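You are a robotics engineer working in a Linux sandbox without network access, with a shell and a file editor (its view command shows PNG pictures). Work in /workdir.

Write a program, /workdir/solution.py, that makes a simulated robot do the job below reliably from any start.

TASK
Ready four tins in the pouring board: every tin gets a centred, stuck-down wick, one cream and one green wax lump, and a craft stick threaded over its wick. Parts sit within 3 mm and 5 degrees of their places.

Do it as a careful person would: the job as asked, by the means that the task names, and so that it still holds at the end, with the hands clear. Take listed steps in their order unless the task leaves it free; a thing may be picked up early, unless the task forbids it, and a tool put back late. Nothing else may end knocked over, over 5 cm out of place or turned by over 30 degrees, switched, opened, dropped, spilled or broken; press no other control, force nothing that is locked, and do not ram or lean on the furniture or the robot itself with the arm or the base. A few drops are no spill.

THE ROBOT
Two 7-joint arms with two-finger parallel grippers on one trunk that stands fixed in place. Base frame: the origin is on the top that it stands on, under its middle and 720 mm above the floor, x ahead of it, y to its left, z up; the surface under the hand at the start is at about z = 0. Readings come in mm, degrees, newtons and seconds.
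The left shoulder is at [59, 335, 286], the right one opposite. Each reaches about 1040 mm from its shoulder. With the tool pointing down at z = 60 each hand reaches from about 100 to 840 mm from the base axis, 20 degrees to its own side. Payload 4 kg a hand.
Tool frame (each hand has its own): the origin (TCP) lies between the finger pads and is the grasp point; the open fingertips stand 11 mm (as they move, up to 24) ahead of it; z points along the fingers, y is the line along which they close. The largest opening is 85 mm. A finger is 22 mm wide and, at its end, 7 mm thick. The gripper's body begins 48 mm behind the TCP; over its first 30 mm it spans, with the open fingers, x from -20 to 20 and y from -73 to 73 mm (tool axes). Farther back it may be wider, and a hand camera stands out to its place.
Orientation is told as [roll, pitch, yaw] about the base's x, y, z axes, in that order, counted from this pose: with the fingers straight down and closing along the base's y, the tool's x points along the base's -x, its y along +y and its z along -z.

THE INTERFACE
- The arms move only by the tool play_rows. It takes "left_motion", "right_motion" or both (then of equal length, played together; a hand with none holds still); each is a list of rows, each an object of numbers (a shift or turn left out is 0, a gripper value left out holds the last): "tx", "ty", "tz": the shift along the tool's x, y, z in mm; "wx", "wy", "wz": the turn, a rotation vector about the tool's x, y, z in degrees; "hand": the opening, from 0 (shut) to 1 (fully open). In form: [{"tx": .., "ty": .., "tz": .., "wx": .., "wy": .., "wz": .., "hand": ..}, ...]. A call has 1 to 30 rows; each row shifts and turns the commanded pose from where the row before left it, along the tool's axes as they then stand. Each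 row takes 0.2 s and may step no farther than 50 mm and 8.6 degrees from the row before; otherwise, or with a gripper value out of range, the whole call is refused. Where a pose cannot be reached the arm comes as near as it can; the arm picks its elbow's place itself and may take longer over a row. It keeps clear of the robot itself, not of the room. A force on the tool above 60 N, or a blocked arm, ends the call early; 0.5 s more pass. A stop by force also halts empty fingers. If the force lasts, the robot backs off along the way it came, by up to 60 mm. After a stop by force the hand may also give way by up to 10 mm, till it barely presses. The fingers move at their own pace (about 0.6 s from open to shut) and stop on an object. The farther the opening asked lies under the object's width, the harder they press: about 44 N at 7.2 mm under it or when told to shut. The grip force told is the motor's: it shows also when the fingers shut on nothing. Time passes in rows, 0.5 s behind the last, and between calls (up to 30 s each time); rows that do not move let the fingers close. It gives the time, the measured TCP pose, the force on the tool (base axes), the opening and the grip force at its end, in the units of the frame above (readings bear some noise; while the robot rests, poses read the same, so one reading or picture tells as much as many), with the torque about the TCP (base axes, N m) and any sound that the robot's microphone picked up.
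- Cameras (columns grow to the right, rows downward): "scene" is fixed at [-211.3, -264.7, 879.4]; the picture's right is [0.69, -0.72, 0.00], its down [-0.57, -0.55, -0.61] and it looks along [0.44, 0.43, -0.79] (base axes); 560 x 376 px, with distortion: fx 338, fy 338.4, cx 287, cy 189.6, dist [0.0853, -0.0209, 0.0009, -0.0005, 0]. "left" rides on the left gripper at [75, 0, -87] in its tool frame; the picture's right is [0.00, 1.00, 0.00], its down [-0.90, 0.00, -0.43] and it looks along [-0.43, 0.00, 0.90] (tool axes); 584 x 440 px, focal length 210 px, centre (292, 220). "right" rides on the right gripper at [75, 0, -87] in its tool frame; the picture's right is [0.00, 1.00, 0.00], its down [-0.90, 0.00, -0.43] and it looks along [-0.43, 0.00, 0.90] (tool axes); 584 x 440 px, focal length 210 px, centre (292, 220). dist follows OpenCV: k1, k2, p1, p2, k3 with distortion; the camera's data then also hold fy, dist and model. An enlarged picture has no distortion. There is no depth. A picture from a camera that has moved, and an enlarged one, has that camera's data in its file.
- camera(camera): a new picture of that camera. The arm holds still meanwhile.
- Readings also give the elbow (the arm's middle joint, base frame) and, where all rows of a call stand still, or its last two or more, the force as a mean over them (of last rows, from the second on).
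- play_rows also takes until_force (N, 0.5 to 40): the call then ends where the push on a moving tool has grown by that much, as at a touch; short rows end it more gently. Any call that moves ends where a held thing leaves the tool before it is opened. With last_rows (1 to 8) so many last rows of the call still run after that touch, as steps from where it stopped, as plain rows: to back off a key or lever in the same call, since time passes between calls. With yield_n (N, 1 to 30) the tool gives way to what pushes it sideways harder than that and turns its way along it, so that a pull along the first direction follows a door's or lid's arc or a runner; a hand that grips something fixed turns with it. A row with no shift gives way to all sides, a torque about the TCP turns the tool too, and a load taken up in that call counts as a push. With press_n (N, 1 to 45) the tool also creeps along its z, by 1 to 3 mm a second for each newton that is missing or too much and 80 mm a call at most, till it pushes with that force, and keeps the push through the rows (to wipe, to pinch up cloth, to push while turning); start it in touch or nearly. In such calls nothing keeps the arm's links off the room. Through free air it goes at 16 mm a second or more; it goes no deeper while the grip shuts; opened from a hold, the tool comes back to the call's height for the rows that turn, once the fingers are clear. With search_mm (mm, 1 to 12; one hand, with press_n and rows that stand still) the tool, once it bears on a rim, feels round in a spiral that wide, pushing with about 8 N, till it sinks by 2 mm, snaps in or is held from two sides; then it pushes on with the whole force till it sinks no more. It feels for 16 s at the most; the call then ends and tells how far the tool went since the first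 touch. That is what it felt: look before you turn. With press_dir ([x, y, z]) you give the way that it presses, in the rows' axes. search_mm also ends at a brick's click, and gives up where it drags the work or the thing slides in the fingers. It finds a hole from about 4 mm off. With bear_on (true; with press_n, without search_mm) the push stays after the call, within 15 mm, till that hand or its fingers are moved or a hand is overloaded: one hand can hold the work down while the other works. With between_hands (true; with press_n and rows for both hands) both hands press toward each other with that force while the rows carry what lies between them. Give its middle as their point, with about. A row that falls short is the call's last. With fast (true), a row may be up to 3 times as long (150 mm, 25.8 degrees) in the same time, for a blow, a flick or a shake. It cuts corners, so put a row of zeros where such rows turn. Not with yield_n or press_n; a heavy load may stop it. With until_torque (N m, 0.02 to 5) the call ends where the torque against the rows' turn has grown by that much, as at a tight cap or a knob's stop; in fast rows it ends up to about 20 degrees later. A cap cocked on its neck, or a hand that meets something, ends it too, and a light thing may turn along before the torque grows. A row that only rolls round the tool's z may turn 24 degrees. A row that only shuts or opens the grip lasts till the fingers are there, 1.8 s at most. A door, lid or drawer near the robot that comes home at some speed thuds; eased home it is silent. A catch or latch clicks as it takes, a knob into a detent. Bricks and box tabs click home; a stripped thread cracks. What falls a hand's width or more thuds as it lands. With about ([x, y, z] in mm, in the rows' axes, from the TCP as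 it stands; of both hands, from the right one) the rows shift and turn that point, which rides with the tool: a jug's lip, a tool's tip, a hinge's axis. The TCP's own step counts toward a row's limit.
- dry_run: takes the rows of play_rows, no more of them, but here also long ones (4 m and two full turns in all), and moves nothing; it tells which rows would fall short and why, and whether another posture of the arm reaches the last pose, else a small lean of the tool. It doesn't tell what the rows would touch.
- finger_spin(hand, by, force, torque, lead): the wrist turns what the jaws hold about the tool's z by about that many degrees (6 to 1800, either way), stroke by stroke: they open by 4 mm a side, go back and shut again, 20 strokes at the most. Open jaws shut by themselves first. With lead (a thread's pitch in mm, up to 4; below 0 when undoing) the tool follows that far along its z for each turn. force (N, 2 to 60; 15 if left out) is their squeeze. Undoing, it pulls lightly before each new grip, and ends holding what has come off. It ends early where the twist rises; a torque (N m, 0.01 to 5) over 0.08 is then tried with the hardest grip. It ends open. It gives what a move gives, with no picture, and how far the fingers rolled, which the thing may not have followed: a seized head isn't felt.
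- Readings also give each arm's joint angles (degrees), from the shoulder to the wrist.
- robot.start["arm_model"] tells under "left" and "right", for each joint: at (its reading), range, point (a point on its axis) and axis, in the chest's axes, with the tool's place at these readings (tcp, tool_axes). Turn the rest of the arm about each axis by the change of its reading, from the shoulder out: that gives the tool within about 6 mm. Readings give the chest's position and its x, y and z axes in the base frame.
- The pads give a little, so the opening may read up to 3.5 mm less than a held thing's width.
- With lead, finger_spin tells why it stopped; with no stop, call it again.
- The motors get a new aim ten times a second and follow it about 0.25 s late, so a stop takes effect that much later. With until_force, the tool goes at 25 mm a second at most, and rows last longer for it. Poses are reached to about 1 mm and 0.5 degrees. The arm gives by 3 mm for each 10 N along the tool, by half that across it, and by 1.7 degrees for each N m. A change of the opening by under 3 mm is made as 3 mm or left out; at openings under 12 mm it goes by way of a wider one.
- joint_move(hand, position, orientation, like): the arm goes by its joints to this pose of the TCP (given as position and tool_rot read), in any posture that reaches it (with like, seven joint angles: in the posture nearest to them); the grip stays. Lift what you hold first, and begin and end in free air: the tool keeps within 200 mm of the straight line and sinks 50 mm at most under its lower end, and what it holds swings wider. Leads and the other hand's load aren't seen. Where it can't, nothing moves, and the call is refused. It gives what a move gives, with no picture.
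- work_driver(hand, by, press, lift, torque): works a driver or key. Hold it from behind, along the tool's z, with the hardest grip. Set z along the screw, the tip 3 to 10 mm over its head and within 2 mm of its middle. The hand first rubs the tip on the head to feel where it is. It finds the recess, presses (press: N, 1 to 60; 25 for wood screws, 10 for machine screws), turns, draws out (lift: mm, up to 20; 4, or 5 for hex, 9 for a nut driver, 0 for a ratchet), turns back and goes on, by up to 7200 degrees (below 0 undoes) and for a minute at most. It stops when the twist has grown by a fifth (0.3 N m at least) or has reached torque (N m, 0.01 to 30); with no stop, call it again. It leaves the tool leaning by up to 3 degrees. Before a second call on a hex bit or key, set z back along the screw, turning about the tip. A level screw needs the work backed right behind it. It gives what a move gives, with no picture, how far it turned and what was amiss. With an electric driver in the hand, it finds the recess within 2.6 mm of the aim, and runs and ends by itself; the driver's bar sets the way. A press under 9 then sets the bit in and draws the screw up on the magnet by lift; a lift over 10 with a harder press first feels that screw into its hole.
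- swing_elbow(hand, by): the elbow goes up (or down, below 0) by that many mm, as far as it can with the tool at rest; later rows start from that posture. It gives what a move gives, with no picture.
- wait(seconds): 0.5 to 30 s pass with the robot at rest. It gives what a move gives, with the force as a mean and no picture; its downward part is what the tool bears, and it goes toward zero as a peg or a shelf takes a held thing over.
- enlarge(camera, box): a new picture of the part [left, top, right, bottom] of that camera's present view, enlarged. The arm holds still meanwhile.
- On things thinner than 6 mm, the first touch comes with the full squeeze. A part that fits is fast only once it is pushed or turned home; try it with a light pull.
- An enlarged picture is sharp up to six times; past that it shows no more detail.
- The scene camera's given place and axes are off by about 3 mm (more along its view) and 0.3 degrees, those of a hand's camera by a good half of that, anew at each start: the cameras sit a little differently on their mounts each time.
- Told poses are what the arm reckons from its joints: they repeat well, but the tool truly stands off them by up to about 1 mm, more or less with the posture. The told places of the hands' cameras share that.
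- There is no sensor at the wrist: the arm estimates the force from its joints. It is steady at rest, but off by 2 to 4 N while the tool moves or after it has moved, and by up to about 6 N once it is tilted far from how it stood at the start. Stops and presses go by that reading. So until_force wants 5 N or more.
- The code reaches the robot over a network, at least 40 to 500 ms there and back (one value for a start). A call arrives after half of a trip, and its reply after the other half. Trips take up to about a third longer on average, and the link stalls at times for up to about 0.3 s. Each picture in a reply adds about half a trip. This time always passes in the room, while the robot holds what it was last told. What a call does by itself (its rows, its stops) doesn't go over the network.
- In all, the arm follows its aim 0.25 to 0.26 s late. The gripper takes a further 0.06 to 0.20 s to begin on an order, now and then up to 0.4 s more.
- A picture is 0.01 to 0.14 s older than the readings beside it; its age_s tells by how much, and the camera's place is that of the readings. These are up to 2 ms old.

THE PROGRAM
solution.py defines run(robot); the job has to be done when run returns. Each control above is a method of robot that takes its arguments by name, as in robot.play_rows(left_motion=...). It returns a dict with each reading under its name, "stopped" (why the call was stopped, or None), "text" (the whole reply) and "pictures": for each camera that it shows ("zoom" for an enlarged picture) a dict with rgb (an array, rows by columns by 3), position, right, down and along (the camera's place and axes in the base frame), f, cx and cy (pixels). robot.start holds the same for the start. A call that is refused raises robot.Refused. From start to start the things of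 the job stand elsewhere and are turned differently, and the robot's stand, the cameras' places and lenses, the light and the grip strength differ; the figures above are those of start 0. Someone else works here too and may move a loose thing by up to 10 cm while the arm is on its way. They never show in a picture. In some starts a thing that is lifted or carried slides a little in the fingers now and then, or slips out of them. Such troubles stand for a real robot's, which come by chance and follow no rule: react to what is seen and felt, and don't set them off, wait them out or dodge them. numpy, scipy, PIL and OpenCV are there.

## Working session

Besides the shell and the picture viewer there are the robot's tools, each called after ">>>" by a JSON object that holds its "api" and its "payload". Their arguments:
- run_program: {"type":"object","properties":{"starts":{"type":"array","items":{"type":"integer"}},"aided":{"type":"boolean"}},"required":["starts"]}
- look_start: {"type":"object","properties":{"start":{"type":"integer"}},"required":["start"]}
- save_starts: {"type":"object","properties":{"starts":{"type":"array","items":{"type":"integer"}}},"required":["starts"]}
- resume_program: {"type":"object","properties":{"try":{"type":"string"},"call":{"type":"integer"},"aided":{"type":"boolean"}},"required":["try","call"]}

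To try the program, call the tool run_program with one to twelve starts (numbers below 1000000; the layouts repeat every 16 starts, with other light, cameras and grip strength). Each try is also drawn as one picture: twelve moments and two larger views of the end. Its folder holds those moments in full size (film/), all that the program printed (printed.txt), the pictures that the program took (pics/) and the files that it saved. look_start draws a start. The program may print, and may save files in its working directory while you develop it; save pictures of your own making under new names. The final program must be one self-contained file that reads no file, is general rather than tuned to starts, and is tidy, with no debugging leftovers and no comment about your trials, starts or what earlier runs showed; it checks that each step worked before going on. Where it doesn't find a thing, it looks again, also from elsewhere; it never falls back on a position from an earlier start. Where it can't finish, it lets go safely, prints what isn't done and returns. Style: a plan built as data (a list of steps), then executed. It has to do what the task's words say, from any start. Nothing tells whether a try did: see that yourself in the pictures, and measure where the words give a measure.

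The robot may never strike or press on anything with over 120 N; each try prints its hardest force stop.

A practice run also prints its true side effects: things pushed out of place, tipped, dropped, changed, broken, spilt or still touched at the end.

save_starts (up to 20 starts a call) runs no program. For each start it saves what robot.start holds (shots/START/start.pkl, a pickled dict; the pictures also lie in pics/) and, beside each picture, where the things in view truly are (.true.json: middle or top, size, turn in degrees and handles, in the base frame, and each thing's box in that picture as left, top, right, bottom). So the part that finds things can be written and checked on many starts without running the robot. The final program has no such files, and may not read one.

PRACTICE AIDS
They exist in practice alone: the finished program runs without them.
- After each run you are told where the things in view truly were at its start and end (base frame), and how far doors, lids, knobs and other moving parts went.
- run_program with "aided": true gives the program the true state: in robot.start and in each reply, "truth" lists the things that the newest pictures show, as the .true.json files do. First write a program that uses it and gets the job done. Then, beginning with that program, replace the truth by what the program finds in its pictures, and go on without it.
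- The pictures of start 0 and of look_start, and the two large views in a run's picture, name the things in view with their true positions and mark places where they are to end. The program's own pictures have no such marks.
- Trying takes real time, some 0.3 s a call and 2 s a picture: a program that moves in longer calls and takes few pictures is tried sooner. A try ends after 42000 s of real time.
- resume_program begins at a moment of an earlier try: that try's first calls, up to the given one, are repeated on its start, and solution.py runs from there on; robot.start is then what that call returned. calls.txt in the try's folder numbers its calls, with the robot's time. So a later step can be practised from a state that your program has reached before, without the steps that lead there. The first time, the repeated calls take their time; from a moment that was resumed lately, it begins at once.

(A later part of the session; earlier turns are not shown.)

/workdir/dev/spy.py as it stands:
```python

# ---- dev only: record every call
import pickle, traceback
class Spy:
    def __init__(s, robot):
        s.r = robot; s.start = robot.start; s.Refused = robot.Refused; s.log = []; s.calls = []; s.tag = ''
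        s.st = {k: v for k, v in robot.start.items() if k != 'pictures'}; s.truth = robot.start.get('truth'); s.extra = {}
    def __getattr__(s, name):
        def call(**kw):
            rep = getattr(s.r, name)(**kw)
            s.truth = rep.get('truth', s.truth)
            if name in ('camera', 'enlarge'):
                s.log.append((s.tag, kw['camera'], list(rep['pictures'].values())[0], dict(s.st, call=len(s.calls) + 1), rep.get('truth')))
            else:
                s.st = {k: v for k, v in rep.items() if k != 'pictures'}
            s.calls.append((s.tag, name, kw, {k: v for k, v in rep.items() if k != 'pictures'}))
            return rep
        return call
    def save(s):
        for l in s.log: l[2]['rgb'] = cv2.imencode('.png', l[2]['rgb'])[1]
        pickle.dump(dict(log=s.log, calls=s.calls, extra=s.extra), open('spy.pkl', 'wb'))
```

>>> {"api": "run_program", "payload": {"starts": [68], "aided": true}}

```text
start 68: the program ran to its end; ended at 1474 s after 935 calls; force stops 1, the hardest at 60 N; side effects: pour stick is still touched; picture: runs/024_start68/film.png
truly, at the start (base frame, mm): pouring board middle [268.0, 118.0, 9.0], turned 30.0 degrees; small gold tin middle [127.0, 478.0, 20.0], turned 42.0 degrees; sticky-footed wick middle [240.0, -114.0, 37.0], turned 5.0 degrees; soy wax lump middle [501.0, 192.0, 9.0], turned 107.0 degrees; green wax lump middle [303.0, 642.0, 9.0], turned -104.0 degrees; drilled craft stick middle [469.0, -144.0, 15.0], turned -119.0 degrees; small gold tin middle [461.0, 376.0, 20.0], turned 91.0 degrees; sticky-footed wick middle [244.0, -159.0, 37.0], turned 5.0 degrees; green wax lump middle [458.0, 446.0, 9.0], turned -68.0 degrees; drilled craft stick middle [445.0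, -186.0, 15.0], turned -119.0 degrees; small gold tin middle [271.0, 369.0, 20.0], turned 113.0 degrees; sticky-footed wick middle [247.0, -205.0, 37.0], turned 5.0 degrees; soy wax lump middle [376.0, 551.0, 15.0], turned -92.0 degrees; green wax lump middle [450.0, 311.0, 9.0], turned 58.0 degrees; drilled craft stick middle [422.0, -228.0, 15.0], turned -119.0 degrees; small gold tin middle [427.0, 622.0, 20.0], turned -131.0 degrees
truly, at the end (base frame, mm): pouring board middle [270.0, 120.0, 9.0], turned 30.0 degrees; small gold tin middle [400.0, 60.0, 20.0], turned 45.0 degrees; soy wax lump middle [157.0, 56.0, 19.0], turned 119.0 degrees; drilled craft stick middle [469.0, -144.0, 15.0], turned -119.0 degrees; small gold tin middle [237.0, 101.0, 28.0], turned 46.0 degrees; sticky-footed wick middle [172.0, 63.0, 44.0], turned -26.0 degrees; soy wax lump middle [154.0, 672.0, 9.0], turned -15.0 degrees; green wax lump middle [490.0, 120.0, 9.0], turned -165.0 degrees; drilled craft stick middle [445.0, -186.0, 15.0], turned -119.0 degrees; small gold tin middle [304.0, 139.0, 28.0], turned 111.0 degrees; sticky-footed wick middle [303.0, 140.0, 45.0], turned -11.0 degrees; soy wax lump middle [222.0, 93.0, 19.0], turned 29.0 degrees; green wax lump middle [186.0, 72.0, 19.0], turned -150.0 degrees; drilled craft stick middle [171.0, 64.0, 49.0], turned -150.0 degrees; small gold tin middle [171.0, 64.0, 28.0], turned -167.0 degrees; sticky-footed wick middle [251.0, -251.0, 37.0], turned 5.0 degrees
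 lump for tin 3: no arm reaches that recess
cream lump for tin 3: no arm reaches that recess
cream lump for tin 3: no arm reaches that recess
cream lump for tin 3: no arm reaches that recess
green lump for tin 2: the lump does not pass into the tin
green lump for tin 2: the lump does not pass into the tin
green lump for tin 2: the green lump is not as it was seen
green lump for tin 2: the lump does not pass into the tin
green lump for tin 2: the lump does not pass into the tin
green lump for tin 3: the lump does not pass into the tin
green lump for tin 3: the lump does not pass into the tin
green lump for tin 3: the lump does not pass into the tin
green lump for tin 3: the lump does not pass into the tin
green lump for tin 3: the lump does not pass into the tin
green lump for tin 4: the board is not where it was seen
green lump for tin 4: the board is not where it was seen
green lump for tin 4: the board is not where it was seen
green lump for tin 4: the board is not where it was seen
green lump for tin 4: the board is not where it was seen
stick for tin 2: the board is not where it was seen
Traceback (most recent call last):
  File "solution.py", line 1414, in perform
    return step.action(self, step.kind, step.slot)
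           ~~~~~~~~~~~^^^^^^^^^^^^^^^^^^^^^^^^^^^^
  File "solution.py", line 1381, in thread_stick
    turn = self.fetch(kind, slot)
  File "solution.py", line 1298, in fetch
    return self.carry_over(kind, slot, transfer.grip)
           ~~~~~~~~~~~~~~~^^^^^^^^^^^^^^^^^^^^^^^^^^^
  File "solution.py", line 1306, in carry_over
    self.sight_board(arm, slot)
    ~~~~~~~~~~~~~~~~^^^^^^^^^^^
  File "solution.py", line 1467, in g
    r=f(self,*a,**k);after(self,r,*a);return r
  File "solution.py", line 1319, in sight_board
    raise Trouble("the board is not where it was seen")
<run_path>.Trouble: the board is not where it was seen

During handling of the above exception, another exception occurred:

Traceback (most recent call last):
  File "solution.py", line 1484, in run
    spy.tag=f'{i:02d} {step.name}';log(spy.tag);job.perform(step)
                                                ~~~~~~~~~~~^^^^^^
  File "solution.py", line 1419, in perform
    self.recover()
    ~~~~~~~~~~~~^^
  File "solution.py", line 1409, in recover
    self.set_aside(self.arms)
    ~~~~~~~~~~~~~~^^^^^^^^^^^
  File "solution.py", line 1238, in set_aside
    raise Trouble("there is no free place on the table")
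<run_path>.Trouble: there is no free place on the table
```

```bash
cd /workdir && ls && wc -l src/* dev/* && cat build.sh && cat src/00_head.py src/10_geometry.py src/20_kinematics.py
```

```text
__pycache__
build.sh
dev
montage.py
pics
runs
shots
solution.py
src
start0
truth_table.py
   13 src/00_head.py
  103 src/10_geometry.py
  107 src/20_kinematics.py
  193 src/30_arm.py
  172 src/40_view.py
  242 src/50_things.py
  189 src/60_room.py
  416 src/70_job.py
   28 dev/an.py
   37 dev/dims.py
   28 dev/e1.py
   16 dev/e10.py
   21 dev/e11.py
   26 dev/e12.py
    7 dev/e13.py
   19 dev/e2.py
   22 dev/e3.py
   24 dev/e4.py
   29 dev/e5.py
   16 dev/e6.py
   11 dev/e7.py
   18 dev/e8.py
   20 dev/e9.py
   32 dev/full.py
   33 dev/g1.py
   10 dev/hdr.py
   70 dev/lib0.py
   39 dev/load.py
   21 dev/spy.py
 1962 total
#!/bin/sh
# ./build.sh -> clean solution.py ; ./build.sh dev/x.py -> with spy and dev run()
cd /workdir
if [ $# -eq 0 ]; then cat src/*.py > solution.py; else cat src/*.py dev/spy.py "$@" > solution.py; fi
python3 -m py_compile solution.py
"""Ready four candle tins in the pouring board.

Lengths are in mm, angles in degrees and forces in N. A pose is a 4 x 4 matrix in
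the base frame. A thing's own frame has its origin in the middle of its underside.
"""
import itertools
from collections import namedtuple
from dataclasses import dataclass

import cv2
import numpy as np
from scipy.spatial.transform import Rotation


class Trouble(Exception):
    """A step did not work out."""


# ------------------------------------------------------------------ geometry

def spin(axis, degrees):
    """Rotations about x, y or z (0, 1, 2) for an array of angles."""
    angle = np.radians(degrees)
    i, j = (axis + 1) % 3, (axis + 2) % 3
    matrix = np.zeros(np.shape(angle) + (3, 3))
    matrix[..., axis, axis] = 1
    matrix[..., i, i] = matrix[..., j, j] = np.cos(angle)
    matrix[..., j, i] = np.sin(angle)
    matrix[..., i, j] = -np.sin(angle)
    return matrix


def frame(rotation, origin):
    matrix = np.eye(4)
    matrix[:3, :3], matrix[:3, 3] = rotation, origin
    return matrix


def pose(x=0.0, y=0.0, z=0.0, yaw=0.0, pitch=0.0, roll=0.0):
    return frame(spin(2, yaw) @ spin(1, pitch) @ spin(0, roll), (x, y, z))


def twisted(twist):
    """The pose for a shift and a rotation vector, given as six numbers."""
    return frame(cv2.Rodrigues(np.radians(twist[3:]))[0], twist[:3])


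def twist_of(matrix):
    turn = Rotation.from_matrix(matrix[:3, :3]).as_rotvec(degrees=True)
    return np.concatenate([matrix[:3, 3], turn])


def inverse(matrix):
    return frame(matrix[:3, :3].T, -matrix[:3, :3].T @ matrix[:3, 3])


def carry(matrix, points):
    """Points of a frame, told in the frame in which that one is given."""
    return np.asarray(points, float) @ matrix[:3, :3].T + matrix[:3, 3]


def raised(matrix, height):
    return pose(z=height) @ matrix


def heading(matrix):
    return np.degrees(np.arctan2(matrix[1, 0], matrix[0, 0]))


def lean(matrix):
    """The angle between a frame's z axis and the plumb line."""
    return np.degrees(np.arccos(min(1.0, abs(matrix[2, 2]))))


def wrapped(angle, period=360.0):
    return (angle + period / 2) % period - period / 2


def apart(first, second):
    """The distance between two poses, seen from above."""
    return float(np.hypot(*(first[:2, 3] - second[:2, 3])))


def length(vectors):
    return np.linalg.norm(vectors, axis=-1)


def unit(vectors):
    return vectors / np.maximum(length(vectors), 1e-9)[..., None]


# An upright obstacle: a rectangle grown by a radius, whose -x face may lean back.
Block = namedtuple("Block", "x y yaw half_x half_y radius top slope", defaults=[0.0])


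def block_gaps(spheres, blocks):
    """For sets of spheres (..., n, 4), the least distance to any of the blocks."""
    x, y, yaw, half_x, half_y, radius, top, slope = np.array(blocks, float).T
    dx, dy, z = spheres[..., :1] - x, spheres[..., 1:2] - y, spheres[..., 2:3]
    cos, sin = np.cos(np.radians(yaw)), np.sin(np.radians(yaw))
    along = dx * cos + dy * sin
    out_x = np.maximum(along - half_x, (slope * z - along - half_x) / np.hypot(1, slope))
    out_y = np.abs(dy * cos - dx * sin) - half_y

    def joined(a, b):
        return np.where((a > 0) & (b > 0), np.hypot(a, b), np.maximum(a, b))

    gaps = joined(joined(out_x, out_y) - radius, z - top) - spheres[..., 3:]
    return gaps.min(axis=(-1, -2))


def sphere_gaps(spheres, others):
    """For sets of spheres (..., n, 4), the least distance to any of the others (m, 4)."""
    gaps = length(spheres[..., None, :3] - others[:, :3]) - spheres[..., 3:] - others[:, 3]
    return gaps.min(axis=(-1, -2))


# ------------------------------------------------------------------ the arms' build

UPPER_ARM, FOREARM, WRIST_TO_TCP, CRANK = 420.8, 314.4, 309.5, 12.0
SHOULDERS = {"left": (60.0, 330.0, 286.0), "right": (60.0, -330.0, 286.0)}
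JOINT_SIGNS = {"left": (-1, 1, 1, 1, 1, 1, 1), "right": (1, 1, -1, 1, -1, 1, -1)}
JOINT_LOW = np.array([-170.0, -120.0, -170.0, 12.0, -170.0, -115.0, -168.0])
JOINT_HIGH = np.array([170.0, 120.0, 170.0, 144.3, 170.0, 115.0, 168.0])
UPPER_ARM_ROLLS = np.array([0.0, 20.0, -20.0, 40.0, -40.0, 60.0, -60.0])
WIDEST = 85.0
FINGERS_DOWN = pose(roll=180)
TOLD_ZERO = pose(pitch=180)
CAMERA_MOUNT = pose(75.0, 0.0, -87.5, pitch=-25.5) @ pose(yaw=90)
ROBOT_POSTS = [Block(0, 0, 0, 0, 0, 80, 150), Block(0, 0, 0, 0, 0, 45, 3000)]


def fingertip(opening):
    """How far the fingertips stand ahead of the TCP."""
    return np.sqrt(57.15 ** 2 - (opening / 2 - 6) ** 2) - 32.95


def hand_spheres(opening):
    """Spheres (x, y, z, radius) in the tool frame that fill the gripper and its camera."""
    tip, pad = fingertip(opening), opening / 2
    finger = [(x, pad + 3.5, tip - back, 4.5) for x in (-7, 0, 7) for back in (4, 14, 24, 34)]
    finger += [(0, pad + 7, tip - back, 8) for back in (13, 23, 33, 43)]
    finger += [(0, pad + 12, tip - 54, 17), (0, 30 + pad * 0.62, -38, 17),
               (0, 46 + pad * 0.28, -55, 18), (0, 42, -78, 22), (0, 14, -68, 22)]
    mirrored = [(x, -y, z, radius) for x, y, z, radius in finger]
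    body = [(0, 0, -92, 40), (0, 0, -122, 42), (0, 0, -155, 45), (-35, 0, -105, 29),
            (77, 0, -100, 29), (50, 0, -118, 26), (52, 24, -165, 27), (52, -24, -165, 27)]
    return np.array(finger + mirrored + body, float)


class Linkage:
    """The kinematics of one arm: a ball joint at the shoulder and at the wrist, and an elbow."""

    def __init__(self, side):
        self.shoulder = np.array(SHOULDERS[side])
        self.signs = np.array(JOINT_SIGNS[side])
        self.crank = CRANK * self.signs[2]

    def chain(self, joints):
        """The elbow, the wrist, the TCP and the tool's axes for postures (..., 7)."""
        q = np.moveaxis(joints * self.signs, -1, 0)
        upper = spin(2, q[0]) @ spin(1, q[1])
        fore = upper @ spin(2, q[2]) @ spin(1, q[3])
        axes = fore @ spin(2, q[4]) @ spin(1, q[5]) @ spin(2, q[6] + 180)
        elbow = self.shoulder + UPPER_ARM * upper[..., 2] + self.crank * (upper[..., 1] - fore[..., 1])
        wrist = elbow + FOREARM * fore[..., 2]
        return elbow, wrist, wrist + WRIST_TO_TCP * axes[..., 2], axes

    def tool(self, joints):
        _, _, tcp, axes = self.chain(joints)
        return frame(axes, tcp)

    def postures(self, tool, rolls=UPPER_ARM_ROLLS):
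        """A posture for each roll of the upper arm and each way of the wrist; NaN if none."""
        reach = tool[:3, 3] - WRIST_TO_TCP * tool[:3, 2] - self.shoulder
        roll = np.radians(np.tile(rolls, 2)) * self.signs[2]
        way = np.repeat([1.0, -1.0], len(rolls))
        cos, sin = np.cos(roll), np.sin(roll)
        excess = reach @ reach - UPPER_ARM ** 2 - FOREARM ** 2 - 2 * self.crank ** 2 * (1 - cos)
        with np.errstate(invalid="ignore"):
            bend = (np.arccos(excess / (2 * FOREARM * np.hypot(UPPER_ARM, self.crank * sin)))
                    + np.arctan2(self.crank * sin, UPPER_ARM))
            out = FOREARM * np.sin(bend) * cos + self.crank * sin
            aside = FOREARM * np.sin(bend) * sin + self.crank * (1 - cos)
            up = UPPER_ARM + FOREARM * np.cos(bend)
            dip = np.arccos(reach[2] / np.hypot(out, up)) - np.arctan2(out, up)
        swing = (np.arctan2(reach[1], reach[0])
                 - np.arctan2(aside, out * np.cos(dip) + up * np.sin(dip)))
        inner = np.degrees([swing, dip, roll, bend])
        fore = spin(2, inner[0]) @ spin(1, inner[1]) @ spin(2, inner[2]) @ spin(1, inner[3])
        rest = fore.transpose(0, 2, 1) @ tool[:3, :3] @ spin(2, 180)
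        outer = np.degrees([np.arctan2(way * rest[:, 1, 2], way * rest[:, 0, 2]),
                            way * np.arccos(np.clip(rest[:, 2, 2], -1, 1)),
                            np.arctan2(way * rest[:, 2, 1], -way * rest[:, 2, 0])])
        joints = wrapped(np.vstack([inner, outer]).T * self.signs)
        joints[~np.all((joints >= JOINT_LOW) & (joints <= JOINT_HIGH), axis=1)] = np.nan
        return joints

    def spheres(self, joints, hand):
        """The spheres that fill the hand, and those of the links, for postures (n, 7)."""
        elbow, wrist, tcp, axes = self.chain(joints)
        centres = tcp[:, None] + hand[:, :3] @ axes.transpose(0, 2, 1)

        def filled(points, radii):
            radii = np.broadcast_to(radii, points.shape[:2])
            return np.concatenate([points, radii[..., None]], axis=2)

        def between(start, end, shares):
            return end[:, None] + (start - end)[:, None] * np.array(shares)[:, None]

        links = np.concatenate([between(self.shoulder, elbow, np.linspace(0, 0.6, 6)),
                                between(elbow, wrist, np.linspace(0, 0.84, 6)),
                                between(tcp, wrist, [0.13, 0.26, 0.39])], axis=1)
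        return np.concatenate([filled(centres, hand[:, 3]), filled(links, 52.0)], axis=1)


def awkwardness(joints):
    """How far postures (..., 7) are from those in which straight moves go best."""
    near_limit = np.maximum(0, np.abs(joints) - [140, 100, 140, 138, 120, 100, 140]).sum(axis=-1)
    stretched = np.maximum(0, 35 - joints[..., 3])
    straight_wrist = np.maximum(0, 18 - np.abs(joints[..., 5]))
    return 1.5 * np.abs(joints[..., 2]) + 3 * near_limit + 3 * stretched + 6 * straight_wrist
```

```bash
cd /workdir && cat src/30_arm.py src/40_view.py
```

```text
# ------------------------------------------------------------------ moving an arm

class Dropped(Trouble):
    """What the hand held has left it."""


class Arm:
    """One arm with its gripper and camera. All that it does keeps clear of the room."""

    def __init__(self, link, room, side):
        self.link, self.room, self.side = link, room, side
        self.linkage = Linkage(side)
        self.partner = None
        self.rest = self.joints
        self.aim = self.tool
        self.load = np.zeros((0, 4))
        self.camera = Camera(self)

    def reading(self, name):
        return np.array(self.link.latest[f"{self.side}_{name}"], float)

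    @property
    def tool(self):
        roll, pitch, yaw = self.reading("tool_rot")
        return pose(*self.reading("position"), yaw, pitch, roll) @ TOLD_ZERO

    @property
    def joints(self):
        return self.reading("joint angles")

    @property
    def opening(self):
        return float(np.clip(self.reading("opening"), 0, WIDEST))

    @property
    def resting(self):
        return np.abs(self.joints - self.rest)[:6].max() < 5

    def body(self, joints=None):
        joints = self.joints if joints is None else joints
        return self.linkage.spheres(joints[None], hand_spheres(self.opening))[0]

    def clearance(self, joints, hand, other_arm, ignore=()):
        """For each posture, the least distance from the arm to anything."""
        spheres = self.linkage.spheres(joints, hand)
        over_table = (spheres[..., 2] - 1.15 * spheres[..., 3]).min(axis=-1) + 4
        return np.minimum.reduce([block_gaps(spheres, self.room.blocks(ignore)), over_table,
                                  sphere_gaps(spheres[:, -23:], other_arm[-23:]) - 50])

    def posture_for(self, tools, opening, ignore=(), margin=2.0, beat=np.inf):
        """The cost and the best posture from which straight moves lead through these poses."""
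        options = np.stack([self.linkage.postures(tool) for tool in tools], axis=1)
        sweep = np.abs(options - options[:, :1]).max(axis=(1, 2))
        costs = awkwardness(options).max(axis=1) + 0.15 * np.abs(options[:, 0] - self.joints).max(1)
        for index in np.argsort(costs)[:3]:
            if sweep[index] < 75 and costs[index] < beat:
                gap = self.clearance(path_through(options[index], 3.0), hand_spheres(opening),
                                     self.partner.body(self.partner.rest), ignore).min()
                if gap > margin:
                    return costs[index] + 4 * max(0, 15 - gap), options[index, 0]
        return np.inf, None

    def route(self, goal):
        """Postures that lead clear of everything from the present one to the goal."""
        hand = np.vstack([self.load, hand_spheres(self.opening)])
        ends = np.array([self.joints, goal])
        slack = self.clearance(ends, hand, self.partner.body()) - 1

        def lifts(joints):
            tool, rolls = self.linkage.tool(joints), joints[2:3]
            inward = unit((self.linkage.shoulder - tool[:3, 3]) * [1, 1, 0])
            found = [self.linkage.postures(pose(*inward * back) @ raised(tool, up), rolls)
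                     [int(joints[5] < 0)] for up in (50, 130, 250) for back in (0, up, -up)]
            tucked = [np.array([joints[0], dip, 0, bend, 0, wrist, joints[6]])
                      for dip, bend, wrist in ((-7, 87, 100), (-25, 90, 115))]
            return [joints] + [q for q in found if np.isfinite(q).all()] + tucked

        routes = [np.array([ends[0], first, second, ends[1]])
                  for first, second in itertools.product(lifts(ends[0]), lifts(ends[1]))]
        for route in sorted(routes, key=lambda r: length(np.diff(r[:, :6], axis=0)).sum()):
            path = path_through(route, 3.0)
            tcp = self.linkage.chain(path)[2]
            needed = np.minimum(25, (slack + 0.1 * length(tcp[:, None] - tcp[[0, -1]])).min(axis=1))
            if np.all(self.clearance(path, hand, self.partner.body()) >= needed):
                return route
        return None

    def travel(self, tool, posture):
        """Go through free air to a pose, once the other arm has gone to its rest."""
        self.partner.retire()
        self.follow_route(tool, posture)

    def retire(self):
        if not self.resting:
            self.rest[6] = np.clip(self.joints[6], -140, 140)
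            self.follow_route(self.linkage.tool(self.rest), self.rest)

    def follow_route(self, tool, posture):
        route = self.route(posture)
        if route is None:
            raise Trouble(f"the {self.side} arm has no clear way")
        stops = []
        for start, end in zip(route, route[1:]):
            if np.abs(end - start).max() > 0.01:
                stops += self.short_legs(start, end)
        for joints in stops[:-1]:
            self.joint_move(self.linkage.tool(joints), joints)
        self.joint_move(tool, posture)

    def short_legs(self, start, end):
        """Cut a joint move into legs on which the tool keeps near the straight line."""
        tcp = self.linkage.chain(np.linspace(start, end, 9))[2]
        bulge = length(tcp - np.linspace(tcp[0], tcp[-1], 9)).max()
        if bulge < 130 and tcp[:, 2].min() > min(tcp[0, 2], tcp[-1, 2]) - 35:
            return [end]
        middle = (start + end) / 2
        return self.short_legs(start, middle) + self.short_legs(middle, end)

    def joint_move(self, tool, posture):
        turn = Rotation.from_matrix((tool @ TOLD_ZERO)[:3, :3]).as_euler("xyz", degrees=True)
        self.command("joint_move", tool, hand=self.side, position=tool[:3, 3].tolist(),
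                     orientation=turn.tolist(), like=posture.tolist())

    def command(self, name, aim, **arguments):
        """Make a call that moves the arm. Tells whether it ended at a touch that was asked for."""
        stopped = self.link.call(name, **arguments)["stopped"]
        self.aim = self.tool if stopped else aim
        if stopped and "left the tool" in stopped:
            raise Dropped("it slipped out of the fingers")
        if stopped and "until_force" not in arguments:
            raise Trouble(f"the {self.side} arm was stopped: {stopped}")
        if not stopped and length(self.tool[:3, 3] - aim[:3, 3]) > 25:
            self.aim = self.tool
            raise Trouble(f"the {self.side} arm fell short")
        return bool(stopped)

    def move(self, *legs, **options):
        """Play straight legs, each a pose and the step per row, and perhaps an opening."""
        rows, aims = [], [self.aim]
        for goal, step, *opening in legs:
            start = aims[-1]
            twist = twist_of(inverse(start) @ goal)
            count = int(max(length(twist[:3]) / step, length(twist[3:]) / 7) + 0.999) or 1
            for share in np.arange(1, count + 1) / count:
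                aims.append(start @ twisted(twist * share))
                values = twist_of(inverse(aims[-2]) @ aims[-1]).tolist()
                values += [float(width) / WIDEST for width in opening]
                rows.append(dict(zip(("tx", "ty", "tz", "wx", "wy", "wz", "hand"), values)))
        for first in range(0, len(rows), 30):
            motion = {f"{self.side}_motion": rows[first:first + 30]}
            if self.command("play_rows", aims[min(first + 30, len(rows))], **motion, **options):
                return True
        return False

    def grip(self, opening):
        self.move((self.aim, 1, opening))

    def settle(self, goal, point=(0, 0, 20), within=0.25):
        """Work against the joints' friction till a point of the tool stands where it should."""
        for _ in range(5):
            miss = carry(goal, point) - carry(self.tool, point)
            if length(miss * [1, 1, 0.5]) < within:
                return
            self.move((pose(*miss) @ self.aim, 1))

    def touch(self, depth, force=6.0, step=1.0):
        """Go straight down till something is felt. Tells whether it was."""
        return self.move((raised(self.aim, -depth), step), until_force=force)


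def path_through(postures, step):
    """Postures along straight lines in joint space, at most a step of degrees apart."""
    legs = [np.linspace(a, b, int(np.abs(b - a).max() / step) + 1, endpoint=False)
            for a, b in zip(postures, postures[1:])]
    return np.vstack(legs + [postures[-1:]])


class Link:
    """The line to the robot; keeps the latest readings."""

    def __init__(self, robot):
        self.robot = robot
        self.latest = dict(robot.start)

    def call(self, name, **arguments):
        try:
            reply = getattr(self.robot, name)(**arguments)
        except self.robot.Refused as refusal:
            raise Trouble(f"{name} was refused: {refusal}") from refusal
        self.latest.update(reply)
        return reply


# ------------------------------------------------------------------ pictures

PICTURE_SIZE = np.array([584.0, 440.0])
FOCAL = 209.5
MOUNT_SPREAD = np.array([1.0, 1.0, 1.7, 0.15, 0.15, 0.15])
CARD_HEIGHT, CARD_SLOPE = 280.0, 0.53


def tones(rgb):
    """Per pixel, as logarithms: red and blue against green, and green against its surroundings."""
    red, green, blue = np.moveaxis(np.log(cv2.GaussianBlur(rgb + np.float32(4), (0, 0), 0.8)), 2, 0)
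    return np.dstack([red - green, blue - green, green - cv2.blur(green, (91, 91))])


def sample(image, pixels):
    pixels = pixels.astype(np.float32)
    return cv2.remap(image, pixels[..., 0], pixels[..., 1], cv2.INTER_LINEAR,
                     borderMode=cv2.BORDER_REPLICATE)


class View:
    """A picture with the place of the camera that took it."""

    def __init__(self, picture, camera, robot_spheres):
        self.camera = camera
        self.raw = tones(picture["rgb"])
        self.lit = picture["rgb"][..., 1] > 28
        self.images = {}
        axes = np.column_stack([picture["right"], picture["down"], picture["along"]])
        self.told = frame(Rotation.from_matrix(axes).as_matrix(), picture["position"])
        self.focal = picture["f"]
        self.centre = np.array([picture["cx"], picture["cy"]]) - 0.5
        self.open = self.past(robot_spheres)

    @property
    def pose(self):
        return self.told @ twisted(self.camera.mount_error)

    @property
    def tone(self):
        return self.raw - self.camera.table_tone

    def image(self, measure):
        """The picture as some measure of its tones."""
        if measure not in self.images:
            self.images[measure] = measure(self.tone)
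        return self.images[measure]

    def past(self, spheres):
        """A coarse mask of the pixels whose rays miss the spheres."""
        grid = np.dstack(np.meshgrid(*[np.arange(1.5, size, 4) for size in PICTURE_SIZE]))
        rays = unit(np.dstack([(grid - self.centre) / self.focal, np.ones(grid.shape[:2])]))
        centres, radii = carry(inverse(self.pose), spheres[:, :3]), 1.12 * spheres[:, 3] + 1.8
        outside = length(centres) > radii + 10
        grazing = np.sqrt(length(centres[outside]) ** 2 - radii[outside] ** 2)
        return np.all(rays @ centres[outside].T < grazing, axis=2)

    def pixels(self, points, camera_pose=None):
        local = carry(inverse(self.pose if camera_pose is None else camera_pose), points)
        return self.centre + self.focal * local[..., :2] / np.maximum(local[..., 2:], 1.0)

    def scale(self, point):
        """Pixels per mm near a point."""
        return self.focal / max(carry(inverse(self.pose), point)[2], 1.0)

    def shows(self, points):
        """Which points lie in the picture and are not hidden by the robot."""
        pixels = self.pixels(points)
        inside = np.clip(pixels, 2, PICTURE_SIZE - 3)
        cells = (inside // 4).astype(int)
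        return np.all(inside == pixels, axis=-1) & self.open[cells[..., 1], cells[..., 0]]

    def from_above(self, mask, cells):
        """A mask over the picture, laid out on a grid of points, and which of these are seen."""
        seen = self.shows(cells)
        return sample(mask.astype(np.float32), self.pixels(cells)) * seen, seen

    def table_mask(self):
        red, blue, _ = np.moveaxis(self.tone, 2, 0)
        mask = (np.abs(red) < 0.08) & (np.abs(red + blue + 0.04) < 0.13) & self.lit
        return cv2.medianBlur(mask.astype(np.uint8), 5)


class Camera:
    """A hand's camera, with what has been learnt about its colours and its seat."""

    def __init__(self, arm):
        self.arm = arm
        self.table_tone = np.zeros(3, np.float32)
        self.mount_error = np.zeros(6)
        self.calibrated = False

    def take(self, box=None):
        arm = self.arm
        if box is None:
            picture = arm.link.call("camera", camera=arm.side)["pictures"][arm.side]
        else:
            picture = arm.link.call("enlarge", camera=arm.side, box=box)["pictures"]["zoom"]
        return View(picture, self, np.vstack([arm.body(), arm.partner.body()]))

    def close_up(self, points, border=8.0):
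        """An enlarged picture of some points, with a border of so many mm."""
        local = carry(inverse(self.arm.tool @ CAMERA_MOUNT), points)
        depth = np.maximum(local[:, 2:], 20)
        pixels = PICTURE_SIZE / 2 + FOCAL * local[:, :2] / depth
        low = (pixels - border * FOCAL / depth).min(axis=0).clip(0, PICTURE_SIZE)
        high = (pixels + border * FOCAL / depth).max(axis=0).clip(0, PICTURE_SIZE)
        half = PICTURE_SIZE / 2 * np.clip(max((high - low) / PICTURE_SIZE), 1 / 6, 1)
        if half[0] > 0.47 * PICTURE_SIZE[0]:
            return self.take()
        middle = np.clip((low + high) / 2, half, PICTURE_SIZE - half)
        return self.take([*(middle - half).tolist(), *(middle + half).tolist()])

    def learn_table_tone(self, views):
        """The table top is the commonest greenish colour in sight."""
        seen = np.vstack([view.raw[1::4, 1::4][view.open & view.lit[1::4, 1::4]] for view in views])
        seen = seen[(seen[:, 0] < 0.0) & (seen[:, 0] + seen[:, 1] < -0.18)]
        if len(seen) < 500:
            raise Trouble("the table is not in sight")
        self.table_tone[:2] = np.median(seen, axis=0)[:2]


def grid_of(origin, half_x, half_y, cell, height=0.0):
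    """Points (rows along x, columns along y) that cover a rectangle round a pose."""
    xs, ys = np.arange(-half_x, half_x + 1e-6, cell), np.arange(-half_y, half_y + 1e-6, cell)
    points = carry(origin, np.stack(np.meshgrid(xs, ys, [0.0], indexing="ij"), axis=-1)[:, :, 0])
    points[..., 2] = height
    return points


def bare_table(views, cells):
    """Which of the points show as bare table in any of the views."""
    return np.any([view.from_above(view.table_mask(), cells)[0] > 0.5 for view in views], axis=0)


def map_table(views):
    """The table's frame (x towards the wall behind it), its half sizes, and the walls and card."""
    cell = 5.0
    cells = grid_of(pose(400, 100), 1000, 1300, cell)
    bare = cv2.morphologyEx(bare_table(views, cells).astype(np.uint8), cv2.MORPH_OPEN,
                            cv2.getStructuringElement(cv2.MORPH_ELLIPSE, (9, 9)))
    _, labels, stats, _ = cv2.connectedComponentsWithStats(bare)
    top = (labels == 1 + np.argmax(stats[1:, cv2.CC_STAT_AREA])).astype(np.uint8)
    border = np.vstack(cv2.findContours(top, cv2.RETR_EXTERNAL, cv2.CHAIN_APPROX_NONE)[0])
    border = cells[border[:, 0, 1], border[:, 0, 0]]

    def straightness(yaw):
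        across = np.sort(border @ spin(2, yaw)[:, :2], axis=0).T
        return sum((np.searchsorted(row, row + cell) - np.arange(len(row))).sum() for row in across)

    yaw = max(np.arange(-45.1, 45, 0.25), key=straightness)
    yaw = min((yaw, wrapped(yaw + 90, 180)), key=lambda turn: np.ptp(border @ spin(2, turn)[:, 0]))
    (front, right), (back, left) = np.percentile(border @ spin(2, yaw)[:, :2], [2, 98], axis=0)
    table = pose(yaw=yaw) @ pose((front + back) / 2, (right + left) / 2)
    half_x, half_y = (back - front) / 2, (left - right) / 2

    def block(x, y, *rest):
        return Block(*carry(table, (x, y, 0))[:2], yaw, *rest)

    fixtures = [block(half_x + 490, 0, 500, 3000, 0, 3000),
                block(0, half_y + 490, 3000, 500, 0, 3000)]
    bare = bare_table(views, grid_of(table, half_x, half_y, cell))[:-10]
    bare = cv2.morphologyEx(bare.astype(np.uint8), cv2.MORPH_OPEN, np.ones((3, 3), np.uint8))
    covered = (np.argmax(bare[::-1], axis=0) + 10.5) * cell
    ends = np.flatnonzero(np.diff(np.r_[0, covered > 130, 0])).reshape(-1, 2)
    for first, last in ends[np.diff(ends)[:, 0] * cell > 60]:
        deep = np.percentile(covered[first:last], 35) + 6
        fixtures.append(block(half_x - deep / 2, (first + last - 1) / 2 * cell - half_y,
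                              deep / 2, (last - first) / 2 * cell + 10, 0, CARD_HEIGHT, CARD_SLOPE))
    return table, (half_x, half_y), fixtures
```

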